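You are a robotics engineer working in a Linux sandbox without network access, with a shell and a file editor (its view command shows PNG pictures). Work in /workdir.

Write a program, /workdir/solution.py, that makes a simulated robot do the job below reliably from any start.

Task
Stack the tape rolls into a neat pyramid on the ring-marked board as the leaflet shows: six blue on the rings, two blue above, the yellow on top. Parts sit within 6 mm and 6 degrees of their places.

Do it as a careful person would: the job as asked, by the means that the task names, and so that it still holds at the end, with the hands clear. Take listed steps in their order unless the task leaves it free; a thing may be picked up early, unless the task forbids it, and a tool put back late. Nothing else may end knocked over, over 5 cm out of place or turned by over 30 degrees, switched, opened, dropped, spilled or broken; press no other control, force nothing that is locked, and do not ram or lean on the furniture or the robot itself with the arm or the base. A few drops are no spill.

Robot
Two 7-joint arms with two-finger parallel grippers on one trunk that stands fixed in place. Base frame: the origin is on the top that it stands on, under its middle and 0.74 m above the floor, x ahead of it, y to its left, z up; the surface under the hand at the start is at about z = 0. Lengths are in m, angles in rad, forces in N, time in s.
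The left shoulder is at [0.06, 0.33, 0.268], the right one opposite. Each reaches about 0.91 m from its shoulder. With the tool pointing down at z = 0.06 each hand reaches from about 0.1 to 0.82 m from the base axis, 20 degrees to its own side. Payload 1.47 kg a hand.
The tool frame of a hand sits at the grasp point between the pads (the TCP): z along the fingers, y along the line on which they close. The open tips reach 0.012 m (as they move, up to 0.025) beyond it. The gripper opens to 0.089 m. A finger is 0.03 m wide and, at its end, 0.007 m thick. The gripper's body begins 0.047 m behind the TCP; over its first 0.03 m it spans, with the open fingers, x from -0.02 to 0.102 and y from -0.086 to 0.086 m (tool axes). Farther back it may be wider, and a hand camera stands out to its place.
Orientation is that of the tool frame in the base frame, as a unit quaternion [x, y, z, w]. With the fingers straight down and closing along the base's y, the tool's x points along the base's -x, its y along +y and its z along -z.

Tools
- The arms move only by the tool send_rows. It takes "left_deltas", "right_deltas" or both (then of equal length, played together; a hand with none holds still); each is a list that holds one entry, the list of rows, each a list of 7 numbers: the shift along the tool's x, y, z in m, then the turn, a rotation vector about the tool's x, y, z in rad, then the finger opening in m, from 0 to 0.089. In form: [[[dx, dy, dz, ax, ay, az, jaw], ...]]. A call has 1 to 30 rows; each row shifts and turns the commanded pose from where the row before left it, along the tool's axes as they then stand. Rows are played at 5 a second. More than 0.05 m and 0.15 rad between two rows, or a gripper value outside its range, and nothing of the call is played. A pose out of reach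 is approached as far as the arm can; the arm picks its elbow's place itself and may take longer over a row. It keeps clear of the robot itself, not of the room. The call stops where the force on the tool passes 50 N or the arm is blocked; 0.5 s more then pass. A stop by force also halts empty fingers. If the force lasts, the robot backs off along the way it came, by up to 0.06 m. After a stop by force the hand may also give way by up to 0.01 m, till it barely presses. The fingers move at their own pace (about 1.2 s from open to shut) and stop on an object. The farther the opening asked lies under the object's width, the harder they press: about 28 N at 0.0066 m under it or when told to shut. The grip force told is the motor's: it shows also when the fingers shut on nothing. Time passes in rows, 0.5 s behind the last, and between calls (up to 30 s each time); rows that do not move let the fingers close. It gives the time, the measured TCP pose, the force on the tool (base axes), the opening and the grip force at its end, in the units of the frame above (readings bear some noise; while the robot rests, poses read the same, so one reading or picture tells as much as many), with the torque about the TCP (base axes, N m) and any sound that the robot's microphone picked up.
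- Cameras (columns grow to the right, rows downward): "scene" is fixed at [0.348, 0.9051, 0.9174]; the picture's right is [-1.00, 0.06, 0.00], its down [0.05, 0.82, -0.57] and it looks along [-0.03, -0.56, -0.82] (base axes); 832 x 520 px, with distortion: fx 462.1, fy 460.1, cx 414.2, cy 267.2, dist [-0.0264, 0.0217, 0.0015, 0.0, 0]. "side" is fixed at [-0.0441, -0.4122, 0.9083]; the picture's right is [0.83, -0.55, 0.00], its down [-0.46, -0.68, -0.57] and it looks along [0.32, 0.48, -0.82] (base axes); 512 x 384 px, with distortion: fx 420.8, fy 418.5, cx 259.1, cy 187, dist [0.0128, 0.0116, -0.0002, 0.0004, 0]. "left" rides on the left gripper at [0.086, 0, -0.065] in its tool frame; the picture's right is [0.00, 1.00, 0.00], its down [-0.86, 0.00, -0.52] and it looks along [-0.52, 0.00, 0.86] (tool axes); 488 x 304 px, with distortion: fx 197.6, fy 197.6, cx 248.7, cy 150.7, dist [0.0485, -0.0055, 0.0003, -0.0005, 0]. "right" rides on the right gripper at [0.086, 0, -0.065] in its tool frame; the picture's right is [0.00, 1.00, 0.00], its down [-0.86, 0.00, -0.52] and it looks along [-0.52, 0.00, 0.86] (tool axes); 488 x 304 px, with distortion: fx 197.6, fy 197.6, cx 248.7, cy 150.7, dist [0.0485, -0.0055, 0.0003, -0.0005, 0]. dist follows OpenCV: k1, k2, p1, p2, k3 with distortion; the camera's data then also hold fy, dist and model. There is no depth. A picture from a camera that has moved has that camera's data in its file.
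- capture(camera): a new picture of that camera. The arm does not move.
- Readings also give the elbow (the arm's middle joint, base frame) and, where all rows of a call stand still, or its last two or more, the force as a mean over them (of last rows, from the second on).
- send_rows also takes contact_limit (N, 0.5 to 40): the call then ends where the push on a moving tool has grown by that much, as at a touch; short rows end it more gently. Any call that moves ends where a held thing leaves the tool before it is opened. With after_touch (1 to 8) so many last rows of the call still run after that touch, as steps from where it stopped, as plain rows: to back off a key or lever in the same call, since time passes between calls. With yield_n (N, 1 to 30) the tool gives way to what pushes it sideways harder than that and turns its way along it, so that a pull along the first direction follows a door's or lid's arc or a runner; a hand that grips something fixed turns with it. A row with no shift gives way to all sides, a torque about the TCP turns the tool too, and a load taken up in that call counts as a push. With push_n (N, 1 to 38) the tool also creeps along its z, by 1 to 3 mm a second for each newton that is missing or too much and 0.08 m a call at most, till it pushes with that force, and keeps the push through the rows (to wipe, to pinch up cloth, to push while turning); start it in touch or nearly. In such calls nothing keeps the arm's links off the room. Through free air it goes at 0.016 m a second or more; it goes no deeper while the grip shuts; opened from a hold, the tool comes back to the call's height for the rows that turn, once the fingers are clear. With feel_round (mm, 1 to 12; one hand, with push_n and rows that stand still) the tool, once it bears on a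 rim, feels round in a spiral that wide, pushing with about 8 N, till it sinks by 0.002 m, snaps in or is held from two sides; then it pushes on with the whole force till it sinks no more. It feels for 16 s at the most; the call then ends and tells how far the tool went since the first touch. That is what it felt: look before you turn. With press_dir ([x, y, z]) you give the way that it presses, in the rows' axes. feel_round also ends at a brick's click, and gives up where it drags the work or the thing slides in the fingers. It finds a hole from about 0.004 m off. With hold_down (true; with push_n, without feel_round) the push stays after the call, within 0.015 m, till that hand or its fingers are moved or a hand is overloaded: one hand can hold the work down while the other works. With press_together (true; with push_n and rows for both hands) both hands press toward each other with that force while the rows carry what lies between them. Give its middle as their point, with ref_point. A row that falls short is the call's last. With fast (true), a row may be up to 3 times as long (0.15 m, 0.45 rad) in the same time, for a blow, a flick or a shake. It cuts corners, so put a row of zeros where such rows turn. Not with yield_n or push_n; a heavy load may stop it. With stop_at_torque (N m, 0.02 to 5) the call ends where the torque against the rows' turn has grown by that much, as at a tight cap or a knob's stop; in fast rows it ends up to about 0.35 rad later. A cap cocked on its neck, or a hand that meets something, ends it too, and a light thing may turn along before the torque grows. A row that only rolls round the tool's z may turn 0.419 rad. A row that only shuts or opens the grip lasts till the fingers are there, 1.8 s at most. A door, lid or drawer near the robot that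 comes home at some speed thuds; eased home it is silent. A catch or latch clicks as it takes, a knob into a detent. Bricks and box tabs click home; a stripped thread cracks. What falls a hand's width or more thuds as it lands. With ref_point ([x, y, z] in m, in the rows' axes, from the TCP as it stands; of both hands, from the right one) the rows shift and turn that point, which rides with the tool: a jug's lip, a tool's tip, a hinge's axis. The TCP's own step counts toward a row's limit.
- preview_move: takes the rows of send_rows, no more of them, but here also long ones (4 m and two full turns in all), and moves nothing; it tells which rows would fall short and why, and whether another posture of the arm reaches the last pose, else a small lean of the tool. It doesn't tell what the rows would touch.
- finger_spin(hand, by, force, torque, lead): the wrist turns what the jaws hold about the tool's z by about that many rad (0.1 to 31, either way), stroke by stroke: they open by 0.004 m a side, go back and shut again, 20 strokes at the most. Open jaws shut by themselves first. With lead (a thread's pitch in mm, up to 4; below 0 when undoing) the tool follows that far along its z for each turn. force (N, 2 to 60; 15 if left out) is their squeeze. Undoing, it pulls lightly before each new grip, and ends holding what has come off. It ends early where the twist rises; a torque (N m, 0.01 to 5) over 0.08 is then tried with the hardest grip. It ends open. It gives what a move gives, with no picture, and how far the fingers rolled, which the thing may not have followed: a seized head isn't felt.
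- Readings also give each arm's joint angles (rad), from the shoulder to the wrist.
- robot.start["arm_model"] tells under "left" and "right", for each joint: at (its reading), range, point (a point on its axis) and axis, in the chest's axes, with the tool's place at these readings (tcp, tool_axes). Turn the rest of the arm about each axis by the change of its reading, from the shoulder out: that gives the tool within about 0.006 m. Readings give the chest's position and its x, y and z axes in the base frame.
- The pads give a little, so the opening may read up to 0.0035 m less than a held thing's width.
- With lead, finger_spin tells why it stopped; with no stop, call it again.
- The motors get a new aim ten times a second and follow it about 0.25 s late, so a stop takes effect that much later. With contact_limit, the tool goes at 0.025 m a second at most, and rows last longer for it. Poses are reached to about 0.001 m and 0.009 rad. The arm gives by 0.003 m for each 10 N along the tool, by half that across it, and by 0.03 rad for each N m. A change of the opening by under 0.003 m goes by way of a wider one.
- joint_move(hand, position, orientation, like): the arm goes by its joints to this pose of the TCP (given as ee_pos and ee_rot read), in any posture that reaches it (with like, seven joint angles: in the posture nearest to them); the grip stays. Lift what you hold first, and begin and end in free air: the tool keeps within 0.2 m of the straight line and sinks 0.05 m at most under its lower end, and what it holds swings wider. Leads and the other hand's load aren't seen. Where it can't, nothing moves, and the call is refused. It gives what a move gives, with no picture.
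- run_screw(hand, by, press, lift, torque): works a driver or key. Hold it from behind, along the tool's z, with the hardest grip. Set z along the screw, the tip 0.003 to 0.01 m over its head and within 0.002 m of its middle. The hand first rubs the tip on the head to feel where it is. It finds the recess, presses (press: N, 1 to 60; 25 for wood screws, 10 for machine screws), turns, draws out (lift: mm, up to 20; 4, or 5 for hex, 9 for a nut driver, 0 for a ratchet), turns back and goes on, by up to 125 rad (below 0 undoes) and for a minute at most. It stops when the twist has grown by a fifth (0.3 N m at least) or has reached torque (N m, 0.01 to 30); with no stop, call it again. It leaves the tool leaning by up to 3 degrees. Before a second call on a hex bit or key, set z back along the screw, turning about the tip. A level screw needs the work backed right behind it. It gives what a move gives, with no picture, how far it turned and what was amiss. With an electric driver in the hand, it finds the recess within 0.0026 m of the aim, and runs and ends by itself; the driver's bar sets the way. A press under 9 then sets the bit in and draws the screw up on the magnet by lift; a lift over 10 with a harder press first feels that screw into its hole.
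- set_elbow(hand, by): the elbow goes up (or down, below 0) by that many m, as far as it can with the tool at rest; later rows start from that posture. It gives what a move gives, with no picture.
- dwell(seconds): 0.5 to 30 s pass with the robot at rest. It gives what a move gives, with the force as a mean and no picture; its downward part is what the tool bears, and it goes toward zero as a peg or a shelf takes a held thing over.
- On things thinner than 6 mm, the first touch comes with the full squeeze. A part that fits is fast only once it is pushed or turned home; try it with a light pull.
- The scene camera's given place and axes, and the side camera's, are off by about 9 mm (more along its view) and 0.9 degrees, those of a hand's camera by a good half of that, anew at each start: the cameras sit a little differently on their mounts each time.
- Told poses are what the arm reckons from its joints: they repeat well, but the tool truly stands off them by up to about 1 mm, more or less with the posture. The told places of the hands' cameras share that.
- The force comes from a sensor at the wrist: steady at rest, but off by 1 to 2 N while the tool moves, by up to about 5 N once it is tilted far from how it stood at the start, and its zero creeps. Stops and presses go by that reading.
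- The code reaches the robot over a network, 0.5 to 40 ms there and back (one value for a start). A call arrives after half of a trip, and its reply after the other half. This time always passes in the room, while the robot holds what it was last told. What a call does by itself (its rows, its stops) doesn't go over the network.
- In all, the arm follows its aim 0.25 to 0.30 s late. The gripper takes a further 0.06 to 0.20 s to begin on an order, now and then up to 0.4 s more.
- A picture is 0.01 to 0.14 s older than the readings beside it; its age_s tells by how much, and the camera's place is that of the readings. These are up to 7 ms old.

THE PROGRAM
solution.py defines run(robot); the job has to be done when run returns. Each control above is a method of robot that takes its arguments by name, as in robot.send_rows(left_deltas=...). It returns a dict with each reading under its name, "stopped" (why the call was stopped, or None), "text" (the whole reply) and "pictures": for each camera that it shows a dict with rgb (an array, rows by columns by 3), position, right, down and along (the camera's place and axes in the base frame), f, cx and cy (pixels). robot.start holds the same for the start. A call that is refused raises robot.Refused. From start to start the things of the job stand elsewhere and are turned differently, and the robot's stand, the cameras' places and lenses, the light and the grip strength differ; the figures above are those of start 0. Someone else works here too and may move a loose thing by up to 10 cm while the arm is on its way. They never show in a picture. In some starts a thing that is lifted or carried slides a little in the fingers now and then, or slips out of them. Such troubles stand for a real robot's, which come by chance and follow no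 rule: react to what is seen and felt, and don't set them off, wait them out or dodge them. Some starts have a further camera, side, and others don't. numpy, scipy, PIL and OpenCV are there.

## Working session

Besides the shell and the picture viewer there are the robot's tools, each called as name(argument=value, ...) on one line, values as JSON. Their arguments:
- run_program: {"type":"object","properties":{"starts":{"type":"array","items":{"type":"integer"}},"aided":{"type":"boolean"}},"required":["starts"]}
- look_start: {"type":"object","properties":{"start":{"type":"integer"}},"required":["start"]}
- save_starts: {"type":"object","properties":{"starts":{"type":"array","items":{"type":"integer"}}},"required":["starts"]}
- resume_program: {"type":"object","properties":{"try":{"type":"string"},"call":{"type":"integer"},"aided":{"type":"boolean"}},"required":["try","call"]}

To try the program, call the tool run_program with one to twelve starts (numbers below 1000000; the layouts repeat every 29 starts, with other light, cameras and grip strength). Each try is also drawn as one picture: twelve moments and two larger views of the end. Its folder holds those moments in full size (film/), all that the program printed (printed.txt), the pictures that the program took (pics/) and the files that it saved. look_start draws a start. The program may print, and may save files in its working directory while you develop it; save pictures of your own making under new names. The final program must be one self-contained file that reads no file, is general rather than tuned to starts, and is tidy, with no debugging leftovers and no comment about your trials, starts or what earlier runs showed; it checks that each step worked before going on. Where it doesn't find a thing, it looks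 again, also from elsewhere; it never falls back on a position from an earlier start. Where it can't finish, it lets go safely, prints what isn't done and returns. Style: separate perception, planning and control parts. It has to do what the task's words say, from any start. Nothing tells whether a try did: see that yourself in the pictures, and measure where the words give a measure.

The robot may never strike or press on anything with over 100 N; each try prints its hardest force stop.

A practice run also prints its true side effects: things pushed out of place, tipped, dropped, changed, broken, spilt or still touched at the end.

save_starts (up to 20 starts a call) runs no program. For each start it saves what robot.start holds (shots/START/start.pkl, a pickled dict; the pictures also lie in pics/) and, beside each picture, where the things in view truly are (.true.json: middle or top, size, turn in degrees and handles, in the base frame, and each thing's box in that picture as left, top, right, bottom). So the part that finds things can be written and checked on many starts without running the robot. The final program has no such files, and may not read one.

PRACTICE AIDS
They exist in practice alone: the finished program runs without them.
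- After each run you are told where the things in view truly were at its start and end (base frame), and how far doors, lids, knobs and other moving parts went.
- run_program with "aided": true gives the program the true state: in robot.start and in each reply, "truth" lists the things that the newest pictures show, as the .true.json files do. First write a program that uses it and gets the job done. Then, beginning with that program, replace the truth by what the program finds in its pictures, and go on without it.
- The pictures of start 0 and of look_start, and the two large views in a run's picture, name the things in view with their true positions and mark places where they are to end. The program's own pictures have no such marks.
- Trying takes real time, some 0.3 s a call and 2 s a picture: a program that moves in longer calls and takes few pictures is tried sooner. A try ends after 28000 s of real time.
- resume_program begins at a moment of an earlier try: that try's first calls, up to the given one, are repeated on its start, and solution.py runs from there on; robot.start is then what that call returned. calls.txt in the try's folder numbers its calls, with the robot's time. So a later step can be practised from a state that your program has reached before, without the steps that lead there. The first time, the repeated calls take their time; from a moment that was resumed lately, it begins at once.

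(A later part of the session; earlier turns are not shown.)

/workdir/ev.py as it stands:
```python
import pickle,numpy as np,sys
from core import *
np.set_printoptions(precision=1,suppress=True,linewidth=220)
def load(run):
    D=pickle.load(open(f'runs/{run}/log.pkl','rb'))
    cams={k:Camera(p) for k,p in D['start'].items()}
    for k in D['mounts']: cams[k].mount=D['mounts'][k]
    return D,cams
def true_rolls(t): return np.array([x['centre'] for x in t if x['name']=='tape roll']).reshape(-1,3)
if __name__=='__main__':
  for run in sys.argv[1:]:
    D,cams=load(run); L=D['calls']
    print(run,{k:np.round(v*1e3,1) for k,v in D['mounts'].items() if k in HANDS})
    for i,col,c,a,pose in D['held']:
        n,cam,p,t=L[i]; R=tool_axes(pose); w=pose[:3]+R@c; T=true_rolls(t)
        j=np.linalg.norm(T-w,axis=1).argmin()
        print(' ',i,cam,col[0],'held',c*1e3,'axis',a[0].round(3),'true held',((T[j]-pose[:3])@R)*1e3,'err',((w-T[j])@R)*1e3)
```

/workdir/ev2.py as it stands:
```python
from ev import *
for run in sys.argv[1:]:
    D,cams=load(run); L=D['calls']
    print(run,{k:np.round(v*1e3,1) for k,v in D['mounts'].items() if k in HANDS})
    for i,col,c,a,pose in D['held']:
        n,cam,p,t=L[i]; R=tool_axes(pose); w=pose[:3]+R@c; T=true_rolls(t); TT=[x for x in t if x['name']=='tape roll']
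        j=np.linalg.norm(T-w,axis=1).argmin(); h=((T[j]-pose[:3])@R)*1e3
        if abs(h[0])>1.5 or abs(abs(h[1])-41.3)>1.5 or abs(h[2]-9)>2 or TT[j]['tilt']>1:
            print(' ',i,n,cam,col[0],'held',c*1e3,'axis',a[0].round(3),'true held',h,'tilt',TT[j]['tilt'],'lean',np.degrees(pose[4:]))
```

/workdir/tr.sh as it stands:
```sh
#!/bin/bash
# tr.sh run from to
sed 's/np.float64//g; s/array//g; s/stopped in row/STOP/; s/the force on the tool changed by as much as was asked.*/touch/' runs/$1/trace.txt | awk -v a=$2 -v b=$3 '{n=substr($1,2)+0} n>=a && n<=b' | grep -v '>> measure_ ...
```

```bash
cd /workdir; ./tr.sh 008_start15 108 132 400 | grep -v "no clear way" | head -50; grep -m3 world runs/008_start15/trace.txt | tail -1 | sed 's/np.float64//g;s/array//g' | cut -c1-900; python3 ev2.py 008_start{7..18} | cut -c1-170; python3 - <<'EOF'
import pickle,numpy as np
for k in range(7,19):
    L=pickle.load(open(f'/workdir/runs/008_start{k}/log.pkl','rb'))['calls']
    if k==15:
        for i,(n,c,p,t) in enumerate(L):
            print(i,n,c,[x['centre'][:2] for x in t if x['name']=='tape roll' and abs(x['centre'][0]-.22)<.02 and x['centre'][1]<-.3],end='; ')
EOF
```

```text
[109 168.1] left 23 [0.4308, -0.0818, 0.1222] 0.0128 [-0.1, 0.4, -1.0]   
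[110 168.1] capture left 30
[110 168.1] held [0.     0.0413 0.008 ] [-0. -0. -1.]
[111 169.9] left 5 [0.431, -0.0817, 0.1217] 0.0128 [-0.1, 0.4, -1.2]   
[112 173.7] left 8 [0.4307, -0.0821, 0.0517] 0.0128 [-0.1, 0.5, -0.1]  STOP 8 (left hand): touch
[113 173.7] capture left 31
[113 173.7] held [0.     0.0413 0.009 ] [-0. -0. -1.]
[114 175.0] left 2 [0.4307, -0.0822, 0.0516] 0.0304 [-0.2, 0.2, -0.2]   
[115 177.0] left 7 [0.43, -0.0821, 0.1368] 0.0304 [-0.1, 0.1, -0.3]   
[116 177.0] capture left 32
[116 177.0] PRINT Set down: blue roll, back row, at +0.102 m along the board, 0.9 mm off.
[116 177.0] >> carry_out Move(roll=Roll(colour='blue', centre=([ 0.2188, -0.3528,  0.025 ]), axis=([0., 0., 1.]), error=(0.0008150983764389363)), hand='left', side=-1, slot=Slot(step=1, colour='blue', along=(-0.102), across=(-0.051), layer=0), spot=None)
[118 180.9] left 14 [0.2541, -0.3311, 0.1181] 0.0403 [-0.3, 0.4, 0.1]   
[119 180.9] capture left 33
[120 182.7] left 5 [0.2541, -0.332, 0.0934] 0.0403 [-0.2, 0.0, 0.0]   
[121 185.7] left 6 [0.2539, -0.3314, 0.0334] 0.0403 [0.1, 0.3, 0.2]   
[122 187.4] left 2 [0.2537, -0.3325, 0.0335] 0.0128 [-0.3, 0.3, 0.3]   
[123 189.6] left 8 [0.2539, -0.332, 0.1186] 0.0128 [0.0, 0.2, -1.2]   
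[125 192.2] left 6 [0.2529, -0.3018, 0.104] 0.0128 [0.0, 0.0, -1.1]   
[126 192.2] capture left 34
[126 192.2] held [0.     0.0413 0.008 ] [-0. -0. -1.]
[127 194.0] left 5 [0.2526, -0.302, 0.104] 0.0128 [0.0, 0.1, -1.5]   
[128 197.7] left 8 [0.2529, -0.3028, 0.0334] 0.0128 [-0.1, 0.3, 0.2]  STOP 8 (left hand): touch
[129 197.7] capture left 35
[129 197.7] held [0.     0.0413 0.009 ] [-0. -0. -1.]
[130 199.1] left 2 [0.2527, -0.3019, 0.0333] 0.0304 [-0.1, 0.2, -0.1]   
[131 201.0] left 7 [0.2516, -0.3018, 0.1185] 0.0304 [0.1, 0.2, 0.0]   
[132 201.0] capture left 36
[132 201.0] >> carry_out Move(roll=Roll(colour='blue', centre=([ 0.1655, -0.5075,  0.025 ]), axis=([0., 0., 1.]), error=(0.0016384171561107607)), hand='right', side=1, slot=Slot(step=1, colour='blue', along=(-0.102), across=(-0.051), layer=0), spot=None)
[132 201.0] >> carry_out Move(roll=Roll(colour='blue', centre=([ 0.1655, -0.5075,  0.025 ]), axis=([0., 0., 1.]), error=(0.0016384171561107607)), hand='right', side=-1, slot=Slot(step=1, colour='blue', along=(-0.102), across=(-0.051), layer=0), spot=None)
[132 201.0] >> carry_out Move(roll=Roll(colour='blue', centre=([ 0.1655, -0.5075,  0.025 ]), axis=([0., 0., 1.]), error=(0.0016384171561107607)), hand='right', side=1, slot=Slot(step=1, colour='blue', along=(-0.102), across=(-0.051), layer=0), spot=None)
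[132 201.0] >> carry_out Move(roll=Roll(colour='blue', centre=([ 0.1655, -0.5075,  0.025 ]), axis=([0., 0., 1.]), error=(0.0016384171561107607)), hand='right', side=-1, slot=Slot(step=1, colour='blue', along=(-0.102), across=(-0.051), layer=0), spot=None)
[132 201.0] >> carry_out Move(roll=Roll(colour='blue', centre=([ 0.1655, -0.5075,  0.025 ]), axis=([0., 0., 1.]), error=(0.0016384171561107607)), hand='right', side=1, slot=Slot(step=1, colour='blue', along=(-0.102), across=(-0.051), layer=0), spot=None)
[132 201.0] >> carry_out Move(roll=Roll(colour='blue', centre=([ 0.1655, -0.5075,  0.025 ]), axis=([0., 0., 1.]), error=(0.0016384171561107607)), hand='right', side=-1, slot=Slot(step=1, colour='blue', along=(-0.102), across=(-0.051), layer=0), spot=None)
[132 201.0] >> carry_out Move(roll=Roll(colour='blue', centre=([ 0.1655, -0.5075,  0.025 ]), axis=([0., 0., 1.]), error=(0.0016384171561107607)), hand='right', side=1, slot=Slot(step=1, colour='blue', along=(-0.102), across=(-0.051), layer=0), spot=None)
[132 201.0] >> carry_out Move(roll=Roll(colour='blue', centre=([ 0.1655, -0.5075,  0.025 ]), axis=([0., 0., 1.]), error=(0.0016384171561107607)), hand='right', side=-1, slot=Slot(step=1, colour='blue', along=(-0.102), across=(-0.051), layer=0), spot=None)
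[132 201.0] >> carry_out Move(roll=Roll(colour='blue', centre=([ 0.1655, -0.5075,  0.025 ]), axis=([0., 0., 1.]), error=(0.0016384171561107607)), hand='right', side=1, slot=Slot(step=1, colour='blue', along=(-0.102), across=(-0.051), layer=0), spot=None)
[132 201.0] >> carry_out Move(roll=Roll(colour='blue', centre=([ 0.1655, -0.5075,  0.025 ]), axis=([0., 0., 1.]), error=(0.0016384171561107607)), hand='right', side=-1, slot=Slot(step=1, colour='blue', along=(-0.102), across=(-0.051), layer=0), spot=None)
[132 201.0] >> carry_out Move(roll=Roll(colour='blue', centre=([ 0.1655, -0.5075,  0.025 ]), axis=([0., 0., 1.]), error=(0.0016384171561107607)), hand='right', side=1, slot=Slot(step=1, colour='blue', along=(-0.102), across=(-0.051), layer=0), spot=None)
[132 201.0] >> carry_out Move(roll=Roll(colour='blue', centre=([ 0.1655, -0.5075,  0.025 ]), axis=([0., 0., 1.]), error=(0.0016384171561107607)), hand='right', side=-1, slot=Slot(step=1, colour='blue', along=(-0.102), across=(-0.051), layer=0), spot=None)
[132 201.0] >> carry_out Move(roll=Roll(colour='blue', centre=([ 0.1655, -0.5075,  0.025 ]), axis=([0., 0., 1.]), error=(0.0016384171561107607)), hand='right', side=1, slot=Slot(step=1, colour='blue', along=(-0.102), across=(-0.051), layer=0), spot=None)
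[132 201.0] >> carry_out Move(roll=Roll(colour='blue', centre=([ 0.1655, -0.5075,  0.025 ]), axis=([0., 0., 1.]), error=(0.0016384171561107607)), hand='right', side=-1, slot=Slot(step=1, colour='blue', along=(-0.102), across=(-0.051), layer=0), spot=None)
[132 201.0] >> carry_out Move(roll=Roll(colour='blue', centre=([ 0.1655, -0.5075,  0.025 ]), axis=([0., 0., 1.]), error=(0.0016384171561107607)), hand='right', side=1, slot=Slot(step=1, colour='blue', along=(-0.102), across=(-0.051), layer=0), spot=None)
[132 201.0] >> carry_out Move(roll=Roll(colour='blue', centre=([ 0.1655, -0.5075,  0.025 ]), axis=([0., 0., 1.]), error=(0.0016384171561107607)), hand='right', side=-1, slot=Slot(step=1, colour='blue', along=(-0.102), across=(-0.051), layer=0), spot=None)
[132 201.0] >> carry_out Move(roll=Roll(colour='blue', centre=([ 0.1655, -0.5075,  0.025 ]), axis=([0., 0., 1.]), error=(0.0016384171561107607)), hand='right', side=1, slot=Slot(step=1, colour='blue', along=(-0.102), across=(-0.051), layer=0), spot=None)
[132 201.0] >> carry_out Move(roll=Roll(colour='blue', centre=([ 0.1655, -0.5075,  0.025 ]), axis=([0., 0., 1.]), error=(0.0016384171561107607)), hand='right', side=-1, slot=Slot(step=1, colour='blue', along=(-0.102), across=(-0.051), layer=0), spot=None)
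[132 201.0] >> carry_out Move(roll=Roll(colour='blue', centre=([ 0.1655, -0.5075,  0.025 ]), axis=([0., 0., 1.]), error=(0.0016384171561107607)), hand='right', side=1, slot=Slot(step=1, colour='blue', along=(-0.102), across=(-0.051), layer=0), spot=None)
[132 201.0] >> carry_out Move(roll=Roll(colour='blue', centre=([ 0.1655, -0.5075,  0.025 ]), axis=([0., 0., 1.]), error=(0.0016384171561107607)), hand='right', side=-1, slot=Slot(step=1, colour='blue', along=(-0.102), across=(-0.051), layer=0), spot=None)
[132 201.0] >> carry_out Move(roll=Roll(colour='blue', centre=([ 0.1655, -0.5075,  0.025 ]), axis=([0., 0., 1.]), error=(0.0016384171561107607)), hand='right', side=1, slot=Slot(step=1, colour='blue', along=(-0.102), across=(-0.051), layer=0), spot=None)
[132 201.0] >> carry_out Move(roll=Roll(colour='blue', centre=([ 0.1655, -0.5075,  0.025 ]), axis=([0., 0., 1.]), error=(0.0016384171561107607)), hand='right', side=-1, slot=Slot(step=1, colour='blue', along=(-0.102), across=(-0.051), layer=0), spot=None)
[62 82.4] world Placement(x=(0.278477238438353), y=(-0.10683334651996239), yaw=(-0.23840411978308795)) Placement(x=(0.5200000000000005), y=(-0.040000000000000396), yaw=(0.0)) {'right': ([ 0.0039,  0.0032,  0.0065, -0.0021, -0.0028,  0.0119]), 'left': ([-0.0031, -0.0018,  0.0101,  0.003 ,  0.0024,  0.0112])} [('b', ([0.4245, 0.1389, 0.025 ])), ('b', ([ 0.4044, -0.3609,  0.025 ])), ('b', ([0.1513, 0.1471, 0.025 ])), ('b', ([ 0.2188, -0.3528,  0.025 ])), ('b', ([0.457 , 0.3122, 0.025 ])), ('b', ([0.3091, 0.3439, 0.025 ])), ('b', ([ 0.6337, -0.3656,  0.025 ]))]
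008_start7 {'right': array([ 1.1, -3.5, -0.7, -1.5,  0. ,  4.2]), 'left': array([-0.2, -0. ,  1.6,  0.7, -1.5, -5.4])}
008_start8 {'right': array([ 6.1, -1.3,  0.2,  1.8, -1.7, -8. ]), 'left': array([  4.2,  -7.9,   9.5,   0.5,  -1.3, -12.3])}
008_start9 {'right': array([-2.1, -1.6,  3.3, -6.2, -0.5, -0.5]), 'left': array([ 9.3, -7. ,  5. , -0.9,  0.6,  9.9])}
  31 117 right b held [  0.  -41.3  13. ] axis -0.0 true held [  0.2 -41.2  13.7] tilt 0 lean [-0.1 -0.1]
  56 219 left y held [ 0.  41.3 14. ] axis -0.0 true held [ 0.4 41.5 13.7] tilt 0 lean [-0.1 -0.1]
  57 222 left y held [ 0.  41.3 14. ] axis -0.0 true held [ 0.  41.9 13.5] tilt 0 lean [-0.1 -0.2]
008_start10 {'right': array([-7.6,  8.9, -9.7,  4.4,  1.4,  5.1]), 'left': array([ 6.7, -9.5, -4. , -1. ,  6.3,  7.9])}
008_start11 {'right': array([  7.8, -11. ,   4.7,   0.6,   1.7,  -4.3]), 'left': array([-10.9,   9.7,  -4.2,   5.4,  -0.4,   6.7])}
008_start12 {'right': array([-1.1, -1.9, -0.8, -2.7, -8.2, -9.9]), 'left': array([ 1.6,  0.5, -1.2, -0.8, -1.2,  9.6])}
  46 176 left b held [  0.  -41.3  13. ] axis -0.0 true held [ -0.4 -42.5  12.8] tilt 0 lean [0.1 0.1]
  47 179 left b held [  0.  -41.3  13. ] axis -0.0 true held [ -0.1 -41.9  12.1] tilt 0 lean [ 0. -0.]
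008_start13 {'right': array([ -0.2,  -6.4,   5.9,  -5.5,   1. , -12.2]), 'left': array([-1.2,  5.4,  2.2,  2. , -4.9, -7.4])}
  26 95 left b held [  0.  -41.3   9. ] axis -0.0 true held [ -0.4 -39.8   9.1] tilt 0 lean [ 0.  -0.2]
  33 128 right b held [  0.  -41.3  12. ] axis -0.0 true held [ -0.  -41.8  11.5] tilt 0 lean [-0.1 -0. ]
  34 131 right b held [  0.  -41.3  12. ] axis -0.0 true held [ -0.1 -41.9  11.9] tilt 0 lean [0.1 0. ]
008_start14 {'right': array([-9.9, -4.7, -9.2,  5.5, -3.8, -0.2]), 'left': array([-3.2,  2.6, -3. , -3.5, -4.3, -2.3])}
  55 215 left y held [ 0.  41.3 15. ] axis -0.0 true held [ 0.3 41.8 15.6] tilt 1 lean [0.4 0.1]
  56 218 left y held [ 0.  41.3 15. ] axis -0.0 true held [ 0.1 41.3 15.5] tilt 0 lean [-0.1 -0.1]
008_start15 {'right': array([ 3.9,  3.2,  6.5, -2.1, -2.8, 11.9]), 'left': array([-3.1, -1.8, 10.1,  3. ,  2.4, 11.2])}
008_start16 {'right': array([ 2.4,  9.3, -5.4,  0.5, -0.6, -4.8]), 'left': array([-15.3,  -2.8,  12.5,  -0.8,  -3.1,   2.5])}
008_start17 {'right': array([ 2.6, -1.2, -4.9, -2.2,  5. ,  0.8]), 'left': array([-5.6,  5.6, -0.2,  0. , -2.7, -7.1])}
008_start18 {'right': array([-4.1, -2.5, -8.7, -0.3, -0.1,  8.8]), 'left': array([-10.4,  -4.4,  -6.3,   0.2,  -5. ,   2.5])}
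0 5 left [[0.218, -0.353]]; 1 8 left [[0.218, -0.353]]; 2 11 left [[0.218, -0.353]]; 3 14 left [[0.218, -0.353]]; 4 17 left [[0.218, -0.353]]; 5 20 left [[0.218, -0.353]]; 6 23 left [[0.218, -0.353]]; 7 26 left [[0.218, -0.353]]; 8 29 left [[0.218, -0.353]]; 9 32 left [[0.218, -0.353]]; 10 35 left [[0.218, -0.353]]; 11 38 left [[0.218, -0.353]]; 12 41 right [[0.218, -0.353]]; 13 44 right [[0.218, -0.353]]; 14 47 right [[0.218, -0.353]]; 15 50 right [[0.218, -0.353]]; 16 53 right [[0.218, -0.353]]; 17 56 right [[0.218, -0.353]]; 18 59 right [[0.218, -0.353]]; 19 62 right [[0.218, -0.353]]; 20 66 right [[0.218, -0.353]]; 21 69 right [[0.218, -0.353]]; 22 76 right [[0.218, -0.353]]; 23 79 right [[0.218, -0.353]]; 24 82 right [[0.218, -0.353]]; 25 85 right [[0.218, -0.353]]; 26 92 right [[0.218, -0.353]]; 27 95 right [[0.218, -0.353]]; 28 98 right [[0.218, -0.353]]; 29 103 left [[0.218, -0.353]]; 30 110 left [[0.218, -0.353]]; 31 113 left [[0.218, -0.353]]; 32 116 left [[0.218, -0.353]]; 33 119 left [[0.218, -0.353]]; 34 126 left [[0.22, -0.327]]; 35 129 left [[0.22, -0.328]]; 36 132 left [[0.22, -0.327]]; 
```

View /workdir/runs/008_start15/film.png

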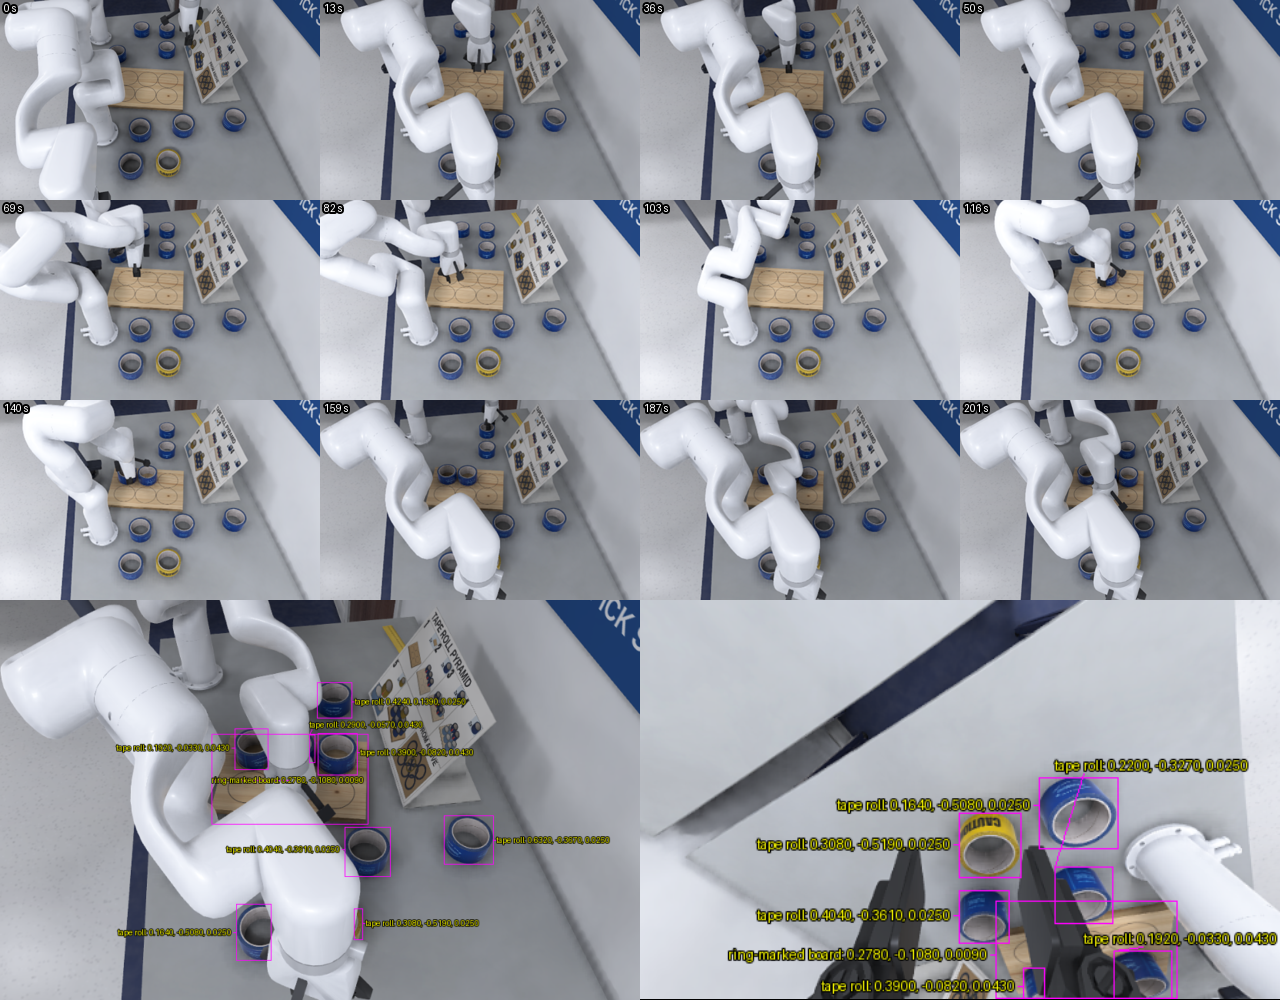

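```bash
cd /workdir && ls && wc -l src/*.py && cat src/a_head.py src/c_plan.py
```

```text
__pycache__
build.sh
core.py
ev.py
ev2.py
ev3.py
ev4.py
ev5.py
geo.py
leaf1.py
leaf2.py
leaf3.py
mont.py
o1.txt
o2.txt
pics
runs
see.py
shots
solution.py
src
start0
t1.py
t2.py
t2b.py
t3.py
t4.py
t5.py
t6.py
t7.py
t8.py
tr.sh
view
  126 src/a_head.py
  493 src/b_see.py
  445 src/c_plan.py
   96 src/d_ctrl.py
  430 src/e_job.py
   53 src/z_dev.py
 1643 total
"""Stack eight blue tape rolls and a yellow one into a pyramid on the ring-marked board.

The rolls are wider than the jaws, so each is held by its wall, one finger inside the core.
The hand cameras are calibrated on the board's rings; they then measure every roll before it is
gripped, again while it is held, and once more after it is set down.

Parts of this file: dimensions, perception, planning, control, and the job that joins them.
Lengths are in metres and angles in radians, in the robot's base frame.
"""
import itertools
from dataclasses import dataclass, field, replace

import cv2
import numpy as np
from scipy.optimize import least_squares, linear_sum_assignment
from scipy.spatial.transform import Rotation

# ======================================================================================
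# Dimensions
# ======================================================================================

UP = np.array([0.0, 0.0, 1.0])

ROLL_RADIUS = 0.048
ROLL_HEIGHT = 0.050
CORE_RADIUS = 0.0405            # where the pale core meets the tape
GRIP_RADIUS = 0.0413            # from a roll's axis to the middle of the jaws on its wall
ROLL_COUNT = {"blue": 8, "yellow": 1}

BOARD_HALF = np.array([0.180, 0.125])
BOARD_TOP = 0.018
RING_RADIUS = 0.050
PITCH = 0.102
RINGS = PITCH * np.array([(along, across) for across in (0.5, -0.5) for along in (-1, 0, 1)])

LEAFLET_HALF_WIDTH = 0.21
LEAFLET_DEPTH = 0.195
LEAFLET_HEIGHT = 0.265
LEAFLET_LEAN = np.radians(30)

SHOULDERS = {"left": np.array([0.06, 0.33]), "right": np.array([0.06, -0.33])}
SHOULDER_HEIGHT = 0.268
HANDS = tuple(SHOULDERS)


def unit(vector):
    return vector / np.linalg.norm(vector, axis=-1, keepdims=True)


def direction(angle):
    """Level unit vector(s) at the given heading."""
    return np.stack([np.cos(angle), np.sin(angle), np.zeros_like(angle, dtype=float)], axis=-1)


def heading(vector):
    return np.arctan2(vector[..., 1], vector[..., 0])


def wrap(angle):
    return (angle + np.pi) % (2 * np.pi) - np.pi


def at_height(xy, z):
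    xy = np.asarray(xy, dtype=float)[..., :2]
    return np.concatenate([xy, np.full_like(xy[..., :1], z)], axis=-1)


def level_distance(a, b):
    return np.linalg.norm(np.asarray(a)[..., :2] - np.asarray(b)[..., :2], axis=-1)


def turn(rotvec):
    return Rotation.from_rotvec(rotvec).as_matrix()


def plane_axes(normal):
    """Two unit vectors that span the plane with this normal; x and y for a level plane."""
    first = np.eye(3)[0] if abs(normal[0]) < 0.8 else np.eye(3)[1]
    first = unit(first - (first @ normal) * normal)
    return first, np.cross(normal, first)


@dataclass(eq=False)
class Roll:
    """A tape roll; its axis points from its middle to the face that was seen."""
    colour: str
    centre: np.ndarray
    axis: np.ndarray = field(default_factory=UP.copy)
    error: float = 0.0          # how far off the measurement may be

    @property
    def rim(self):
        return self.centre + self.axis * ROLL_HEIGHT / 2

    @property
    def tilt(self):
        return np.arccos(min(1.0, abs(self.axis[2])))

    @property
    def top(self):
        return self.centre[2] + half_height(self.tilt)


def half_height(tilt):
    """Height of a tilted roll's middle over its lowest point."""
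    return ROLL_HEIGHT / 2 * np.cos(tilt) + ROLL_RADIUS * np.sin(tilt)


@dataclass
class Placement:
    """Position and heading of a thing that stands on the table."""
    x: float
    y: float
    yaw: float

    @property
    def axes(self):
        return np.array([direction(self.yaw), direction(self.yaw + np.pi / 2), UP])

    def to_base(self, local):
        return np.array([self.x, self.y, 0.0]) + np.asarray(local) @ self.axes

    def to_local(self, points):
        return (points - np.array([self.x, self.y, 0.0])) @ self.axes.T


# ======================================================================================
# Planning
# ======================================================================================
# A pose is an array (x, y, z, yaw, lean about x, lean about y). Its yaw is counted on from the
# direction shoulder -> hand, so that it also tells how far the wrist is wound.

FINGERS_DOWN = np.diag([-1.0, 1.0, -1.0])
WINDING_RANGE = (0.5, 2 * np.pi - 0.5)
WRIST_BEHIND_TCP = 0.247
WRIST_OFFSET = 0.076
WRIST_REACH = (0.135, 0.642)

OPEN_JAW = 0.04
RELEASE_JAW = 0.03
GRIP_RISE = 0.009               # from a roll's middle up to the TCP
HOVER = 0.085
PLACE_HOVER = 0.07

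GOOD_FIT = 0.003                # a roll farther off its place is set down again
FAIR_FIT = 0.005                # ... unless it bears others or has been set down often

# The hand as balls (x, y, z, radius) in the tool frame: fingers, body, wrist and camera.
HAND_BALLS = np.array(
    [(x, side * (OPEN_JAW / 2 + y), z, 0.005) for x in (-0.011, 0.011) for side in (-1, 1)
     for y, z in ((0.002, 0.02), (0.008, 0.0), (0.018, -0.022))]
    + [(0, side * y, z, radius) for side in (-1, 1)
       for y, z, radius in ((0.048, -0.058, 0.02), (0.025, -0.085, 0.036), (0.02, -0.125, 0.04))]
    + [(0, 0, -z, 0.055) for z in (0.17, 0.23, 0.29)]
    + [(0.092, 0, -0.075, 0.028), (0.06, 0, -0.1, 0.018), (-0.055, 0, -0.12, 0.032)])


@dataclass(frozen=True)
class Slot:
    """A place in the pyramid, in the board's frame, and the leaflet's step that fills it."""
    step: int
    colour: str
    along: float
    across: float
    layer: int

    def centre(self, board):
        return board.to_base([self.along, self.across, BOARD_LEVELS[self.layer] - ROLL_HEIGHT / 2])

    def __str__(self):
        name = ("back row", "front row", "second layer", "top")[self.step]
        return f"{self.colour} roll, {name}, at {self.along:+.3f} m along the board"


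SLOTS = ([Slot(int(across < 0), "blue", along, across, 0) for along, across in RINGS]
         + [Slot(2, "blue", along, 0.0, 1) for along in (-PITCH / 2, PITCH / 2)]
         + [Slot(3, "yellow", 0.0, 0.0, 2)])


def tool_axes(poses):
    return turn(at_height(poses[..., 4:], 0)) @ turn(poses[..., 3:4] * UP) @ FINGERS_DOWN


def outward(hand, position):
    return heading(position[..., :2] - SHOULDERS[hand])


def winding(hand, poses):
    return poses[..., 3] - outward(hand, poses)


def make_pose(hand, position, axes, near_winding=np.pi):
    fingers = axes[..., 2]
    angle = np.arccos(np.clip(-fingers[..., 2:], -1, 1))
    lean = np.cross(fingers, UP) / np.sinc(angle / np.pi)
    near = outward(hand, position) + near_winding
    yaw = near + wrap(heading(-(turn(-lean) @ axes)[..., 0]) - near)
    return np.concatenate([position, yaw[..., None], lean[..., :2]], axis=-1)


def shifted(poses, shift):
    return poses + np.r_[shift, 0, 0, 0]


def reach_margin(hand, poses):
    """How far the poses are from the arm's limits, in metres; below 0 they are out of reach."""
    wrist = poses[..., :3] - WRIST_BEHIND_TCP * tool_axes(poses)[..., 2]
    stretch = np.hypot(level_distance(wrist, SHOULDERS[hand]) - WRIST_OFFSET,
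                       wrist[..., 2] - SHOULDER_HEIGHT)
    wound = winding(hand, poses)
    return np.min([stretch - WRIST_REACH[0], WRIST_REACH[1] - stretch,
                   level_distance(poses, SHOULDERS[hand]) - 0.15,
                   0.1 * (wound - WINDING_RANGE[0]), 0.1 * (WINDING_RANGE[1] - wound)], axis=0)


def cylinder_distance(points, centre, axis, radius, half_length):
    along = (points - centre) @ axis
    across = np.linalg.norm(points - centre - along[..., None] * axis, axis=-1)
    return box_distance(across - radius, np.abs(along) - half_length)


def box_distance(*beyond):
    """Signed distance to a body from the distances beyond its mutually square faces."""
    return np.linalg.norm(np.maximum(beyond, 0), axis=0) + np.minimum(np.max(beyond, axis=0), 0)


class World:
    """What has been seen of the board, the leaflet and the rolls that no hand holds."""

    def __init__(self):
        self.board = None
        self.leaflet = None
        self.rolls = []
        self.tries = dict.fromkeys(SLOTS, 0)

    def set_board(self, board):
        """Keep the board's rows as they were counted; at first, the far row is the back row."""
        near = -np.pi / 2 if self.board is None else self.board.yaw
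        self.board = replace(board, yaw=near + wrap(2 * (board.yaw - near)) / 2)

    def note(self, seen):
        """Take in the rolls of one picture."""
        matches = [self.nearest(roll.colour, roll.centre, 0.04) for roll in seen]
        for roll, known in zip(seen, matches):
            if known is None:
                self.add(roll, unmoved=matches)
            elif (roll.error < 1.5 * known.error
                  or np.linalg.norm(roll.centre - known.centre) > 0.003 + 4 * roll.error):
                known.centre, known.axis, known.error = roll.centre, roll.axis, roll.error

    def add(self, roll, unmoved=()):
        """Enter a roll at a new place; a roll that it must have come from is forgotten."""
        doubtful = [other for other in self.rolls if other not in unmoved]
        gone = [other for other in doubtful if level_distance(other.centre, roll.centre) < 0.07
                and abs(other.centre[2] - roll.centre[2]) < 0.03]
        if not gone and self.missing(roll.colour) <= 0:
            loose = [other for other in doubtful
                     if other.colour == roll.colour and self.slot_of(other) is None]
            gone = sorted(loose, key=lambda other: level_distance(other.centre, roll.centre))[:1]
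        self.rolls = [other for other in self.rolls if other not in gone] + [roll]

    def forget(self, roll):
        self.rolls = [other for other in self.rolls if other is not roll]

    def nearest(self, colour, point, within):
        near = [(np.linalg.norm(roll.centre - point), roll) for roll in self.rolls
                if roll.colour == colour]
        distance, roll = min(near, key=lambda entry: entry[0], default=(np.inf, None))
        return roll if distance < within else None

    def missing(self, colour):
        return ROLL_COUNT[colour] - sum(roll.colour == colour for roll in self.rolls)

    def complete(self):
        return all(self.missing(colour) <= 0 for colour in ROLL_COUNT)

    def borne_by(self, roll):
        """The rolls that rest or lean on this one."""
        return [other for other in self.rolls if other.centre[2] > roll.centre[2] + 0.02
                and level_distance(other.centre, roll.centre) < 0.09 and other.tilt < 1.3]

    def filling(self, slot):
        """The roll that sits well in the slot, if any."""
        roll = self.nearest(slot.colour, slot.centre(self.board), FAIR_FIT)
        if roll is None or roll.tilt > np.radians(4):
            return None
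        good = np.linalg.norm(roll.centre - slot.centre(self.board)) < GOOD_FIT
        return roll if good or self.borne_by(roll) or self.tries[slot] >= 3 else None

    def slot_of(self, roll):
        if self.board is None:
            return None
        return next((slot for slot in SLOTS if self.filling(slot) is roll), None)

    def open_slots(self):
        return [slot for slot in SLOTS if self.board is None or self.filling(slot) is None]

    def in_the_way(self, slot):
        """The rolls that take up the slot's room or the room above it."""
        centre = slot.centre(self.board)
        blocking = []
        for roll in self.rolls:
            home = self.slot_of(roll)
            if home is not None and home.layer <= slot.layer:
                continue
            if level_distance(roll.centre, centre) < 0.0985 and roll.top > centre[2] - 0.02:
                blocking.append(roll)
        return blocking

    def free_depth(self):
        """The x up to which the room is known to be free of the wall: things stand that far."""
        depths = [0.62] + [roll.centre[0] + ROLL_RADIUS + 0.02 for roll in self.rolls]
        if self.leaflet is not None:
            depths.append(self.leaflet.to_base([LEAFLET_DEPTH, 0, 0])[0])
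        return max(depths)

    def room_around(self, hand, points, rolls):
        """Distance from points to the nearest obstacle, less the margin kept to it."""
        gaps = [cylinder_distance(points, roll.centre, roll.axis, ROLL_RADIUS, ROLL_HEIGHT / 2)
                - 0.002 for roll in rolls]
        gaps.append(self.free_depth() - points[..., 0])
        gaps.append(level_distance(points, np.zeros(2)) - 0.085)
        for name, shoulder in SHOULDERS.items():
            gaps.append(level_distance(points, shoulder) - 0.07)
            if name != hand:
                gaps.append(cylinder_distance(points, at_height(shoulder, 0.45), UP, 0.125, 0.28))
        if self.leaflet is not None:
            x, y, z = np.moveaxis(self.leaflet.to_local(points), -1, 0)
            face = z * np.sin(LEAFLET_LEAN) - x * np.cos(LEAFLET_LEAN)
            gaps.append(box_distance(np.maximum(face, z - LEAFLET_HEIGHT),
                                     np.abs(y) - LEAFLET_HALF_WIDTH) - 0.018)
        return np.min(gaps, axis=0)

    def clearance(self, hand, poses, rolls, held=None):
        """Room left at each pose around the hand and the roll that it holds (in the tool frame)."""
        balls = HAND_BALLS
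        if held is not None:
            first, second = plane_axes(held.axis)
            ring = direction(np.linspace(0, 2 * np.pi, 12, endpoint=False))[:, :2] @ [first, second]
            load = held.centre + 0.035 * ring - 0.012 * held.axis
            balls = np.vstack([balls, np.c_[load, np.full(len(load), 0.028)]])
        points = poses[:, None, :3] + balls[:, :3] @ tool_axes(poses).transpose(0, 2, 1)
        return (self.room_around(hand, points, rolls) - balls[:, 3]).min(axis=1)


def pose_costs(world, hand, poses, back_off, rolls):
    """Cost of working at each pose and of backing off from it; infinite where that won't do."""
    way = [shifted(poses, share * back_off) for share in (0.0, 0.5, 1.0)]
    reach = np.min([reach_margin(hand, stage) for stage in way], axis=0)
    room = np.min([world.clearance(hand, stage, rolls) for stage in way], axis=0)
    cost = 2 * np.exp(-np.maximum(reach, 0) / 0.02) + 3 * np.exp(-np.maximum(room, 0) / 0.012)
    return np.where((reach >= 0) & (room >= 0), cost, np.inf)


def wall_grasps(world, hand, roll):
    """(poses, costs, sides) of the grips on a roll's wall; side tells which finger is outside."""
    first, second = plane_axes(roll.axis)
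    angles, sides, leans = (grid.ravel() for grid in np.meshgrid(
        np.radians(np.arange(0, 360, 10)), (-1, 1), (0.0, 0.1, 0.2)))
    radial = np.cos(angles)[:, None] * first + np.sin(angles)[:, None] * second
    cos, sin = np.cos(leans)[:, None], np.sin(leans)[:, None]
    fingers = -cos * roll.axis - sin * radial
    closing = sides[:, None] * (cos * radial - sin * roll.axis)
    poses = make_pose(hand, roll.centre + GRIP_RADIUS * radial + GRIP_RISE * roll.axis,
                      np.stack([np.cross(closing, fingers), closing, fingers], axis=-1))
    others = [other for other in world.rolls if other is not roll]
    return poses, pose_costs(world, hand, poses, HOVER * roll.axis, others) + 10 * leans, sides


def ideal_hold(colour, side):
    """A roll in the tool frame as a grip on its wall holds it."""
    return Roll(colour, np.array([0, -side * GRIP_RADIUS, GRIP_RISE]), -UP)


def setting_poses(hand, held, centre, yaws):
    """Upright poses that hold the roll with its middle at this point, one for each yaw."""
    axes = turn(np.asarray(yaws)[:, None] * UP) @ FINGERS_DOWN
    return make_pose(hand, centre - axes @ held.centre, axes)


def set_downs(world, hand, held, centre, rolls):
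    """(poses, costs) of the ways to set the held roll down at this point among these rolls."""
    poses = setting_poses(hand, held, centre, np.radians(np.arange(0, 360, 7.5)))
    return poses, pose_costs(world, hand, poses, PLACE_HOVER * UP, rolls)


def ranked(hand, poses, costs, start):
    """The poses that will do, the best first; winding the wrist far from start costs a little."""
    costs = costs + 0.1 * np.abs(winding(hand, poses) - winding(hand, start))
    return [poses[index] for index in np.argsort(costs) if np.isfinite(costs[index])]


def free_spot(world, hand, roll, hands):
    """A bare spot of table where these hands can work, as near to the roll as may be.

    The table is known to extend around the robot's shoulders and the things that stand on it.
    """
    others = [other for other in world.rolls if other is not roll]
    known = [world.board.y, *(shoulder[1] for shoulder in SHOULDERS.values()),
             *(other.centre[1] for other in world.rolls)]
    spots = at_height(list(itertools.product(np.arange(0.16, 0.56, 0.02),
                                             np.arange(min(known) + 0.06, max(known), 0.02))),
                      ROLL_HEIGHT / 2)
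    off_board = box_distance(*(np.abs(world.board.to_local(spots)[:, :2]) - BOARD_HALF).T)
    room = np.minimum(world.room_around(hand, spots, others), off_board) - ROLL_RADIUS
    stretch = np.array([level_distance(spots, SHOULDERS[name]) for name in hands])
    usable = (room > 0.012) & (stretch.min(axis=0) > 0.2) & (stretch.max(axis=0) < 0.68)
    cost = level_distance(spots, roll.centre) - 8 * np.minimum(room, 0.04)
    return spots[usable][cost[usable].argmin()] if usable.any() else None


@dataclass
class Move:
    """Carry a roll with a hand, held from one side, to a slot or else to a spot on the table."""
    roll: Roll
    hand: str
    side: int
    slot: Slot = None
    spot: np.ndarray = None


class MovePlanner:
    """Chooses the next roll to move, so that the rolls still to come also get a hand each."""

    GRIPS = list(itertools.product(HANDS, (-1, 1)))
    HANDOVER = 30.0
    NEVER = 1000.0

    def __init__(self, world, active_hand, failures):
        self.world = world
        self.active_hand = active_hand
        self.failures = failures

    def pick_costs(self, roll):
        """For each of GRIPS, the cost of the best way to pick the roll up."""
        costs = []
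        for hand in HANDS:
            _, options, sides = wall_grasps(self.world, hand, roll)
            costs += [options[sides == side].min() + 4 * self.failures(roll.centre, hand, side)
                      for side in (-1, 1)]
        return np.array(costs)

    def place_costs(self, colour, centre, rolls):
        return np.array([set_downs(self.world, hand, ideal_hold(colour, side), centre, rolls)[1].min()
                         + 4 * self.failures(centre, hand, side) for hand, side in self.GRIPS])

    def slot_costs(self, slot, filled):
        """Costs of filling the slot among the rolls that stand, and with these slots filled too."""
        board, blocking = self.world.board, self.world.in_the_way(slot)
        rolls = [roll for roll in self.world.rolls if roll not in blocking]
        rolls += [Roll(other.colour, other.centre(board)) for other in filled if other != slot]
        return self.place_costs(slot.colour, slot.centre(board), rolls)

    def best_move(self, roll, costs, **goal):
        costs = costs + [0.5 * (hand != self.active_hand) for hand, _ in self.GRIPS]
        return Move(roll, *self.GRIPS[costs.argmin()], **goal) if np.isfinite(costs.min()) else None

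    def set_aside(self, roll, hands=None):
        """Move the roll, or first the highest that rests on it, to a bare spot of the table."""
        while self.world.borne_by(roll):
            roll = max(self.world.borne_by(roll), key=lambda other: other.centre[2])
        picking = self.pick_costs(roll)
        hand = self.GRIPS[picking.argmin()][0]
        spot = free_spot(self.world, hand, roll, hands or [hand])
        if spot is None:
            return None
        others = [other for other in self.world.rolls if other is not roll]
        return self.best_move(roll, picking + self.place_costs(roll.colour, spot, others), spot=spot)

    def fill(self, slot, roll, picking):
        if self.world.borne_by(roll):
            return self.set_aside(roll)
        return (self.best_move(roll, picking + self.slot_costs(slot, ()), slot=slot)
                or self.set_aside(roll, HANDS))

    def next_move(self):
        """The next move in the leaflet's order, or None if no known roll will serve."""
        world = self.world
        slots = world.open_slots()
        due = [slot for slot in slots if slot.step == slots[0].step]
        for slot in due:
            blocking = world.in_the_way(slot)
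            if len(blocking) == 1 and blocking[0].colour == slot.colour:
                return self.fill(slot, blocking[0], self.pick_costs(blocking[0]))
            if blocking:
                return self.set_aside(max(blocking, key=lambda roll: level_distance(
                    roll.centre, slot.centre(world.board))))
        slots = [slot for slot in slots if slot.colour == due[0].colour]
        rolls = [roll for roll in world.rolls
                 if roll.colour == due[0].colour and world.slot_of(roll) is None]
        if not rolls:
            return None
        picking = [self.pick_costs(roll) for roll in rolls]
        placing = [self.slot_costs(slot, [other for other in slots if other.layer <= slot.layer])
                   for slot in slots]
        table = np.empty((len(slots), len(rolls)))
        for (i, slot), (j, roll) in itertools.product(enumerate(slots), enumerate(rolls)):
            way = level_distance(roll.centre, slot.centre(world.board))
            handover = min(picking[j].min() + self.HANDOVER, self.NEVER)
            table[i, j] = min((picking[j] + placing[i]).min(), handover) + 3 * way ** 2
            if len(rolls) < len(slots) and slot not in due:
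                table[i, j] += self.NEVER
        pairs = [pair for pair in zip(*linear_sum_assignment(table)) if slots[pair[0]] in due]
        pairs.sort(key=lambda pair: -min((picking[pair[1]] + placing[pair[0]]).min(), self.NEVER))
        moves = (self.fill(slots[i], rolls[j], picking[j]) for i, j in pairs)
        return next(filter(None, moves), None)


def viewpoints(world, hand, target, wound, height, sideways=0.0, held=None):
    """Clear poses with the wrist wound that far from which the camera sees the target, best first."""
    ticks = np.arange(-0.24, 0.25, 0.02)
    shifts = np.array(list(itertools.product(ticks, ticks, (0.0, 0.05, 0.1))))
    positions = at_height(target, height) + shifts
    yaws = outward(hand, positions) + wound
    wanted = at_height(target, height) - (0.45 * (height - target[2]) - 0.05) * direction(yaws)
    cost = np.linalg.norm(positions - wanted - sideways * direction(yaws + np.pi / 2), axis=1)
    poses = np.c_[positions, yaws, np.zeros((len(yaws), 2))][np.argsort(cost)]
    poses = poses[(reach_margin(hand, poses) > 0.015) & (level_distance(poses, SHOULDERS[hand]) > 0.25)]
    return list(poses[world.clearance(hand, poses, world.rolls, held) > 0.02][:4])


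def polar_pose(hand, angle, radius, height, wound):
    """A pose on a circle around the shoulder; the angle counts toward the arm's own side."""
    angle *= np.sign(SHOULDERS[hand][1])
    position = at_height(SHOULDERS[hand], height) + radius * direction(angle)
    return np.r_[position, angle + wound, 0.0, 0.0]


def effort(poses):
    """Length of each step of a path, with turning counted as the way it could go meanwhile."""
    steps = np.diff(poses, axis=0)
    return np.maximum(np.linalg.norm(steps[:, :3], axis=1), 0.25 * np.linalg.norm(steps[:, 3:], axis=1))


def resampled(poses, shares):
    """The poses at these shares of a path's length."""
    along = np.r_[0, np.cumsum(effort(poses) + 1e-9)]
    return np.column_stack([np.interp(shares * along[-1], along, column) for column in poses.T])


def plan_path(world, hand, start, goal, held=None):
    """The shortest clear path that rises, swings around the shoulder and sinks; None if none is."""
    def polar(pose, height):
        return np.r_[level_distance(pose, SHOULDERS[hand]), outward(hand, pose), height,
                     winding(hand, pose), pose[4:]]

    def path_through(corners):
        radius, angle, height, wound, *lean = np.vstack(
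            [np.linspace(a, b, 12) for a, b in zip(corners, corners[1:])]).T
        position = at_height(SHOULDERS[hand], 0) + radius[:, None] * direction(angle)
        return np.column_stack([position[:, :2], height, angle + wound, *lean])

    paths = []
    highest = max(start[2], goal[2])
    for rise, via in itertools.product((None, 0, 0.025, 0.05, 0.1, 0.16),
                                       (None, 0.23, 0.28, 0.34, 0.41, 0.5, 0.6)):
        first, last = (polar(pose, pose[2] if rise is None else highest + rise)
                       for pose in (start, goal))
        middle = [] if via is None else [np.r_[via, end[1:4], 0, 0] for end in (first, last)]
        paths.append(path_through([polar(start, start[2]), first, *middle, last, polar(goal, goal[2])]))
    ends = np.array([start, goal])
    least_room = min(0.012, world.clearance(hand, ends, world.rolls, held).min() - 0.003)
    least_reach = min(0.005, reach_margin(hand, ends).min() - 0.002)
    for path in sorted(paths, key=lambda path: effort(path).sum()):
        poses = resampled(path, np.linspace(0, 1, int(effort(path).sum() / 0.012) + 3))
        if (reach_margin(hand, poses).min() >= least_reach
                and world.clearance(hand, poses, world.rolls, held).min() >= least_room):
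            return path
    return None
```

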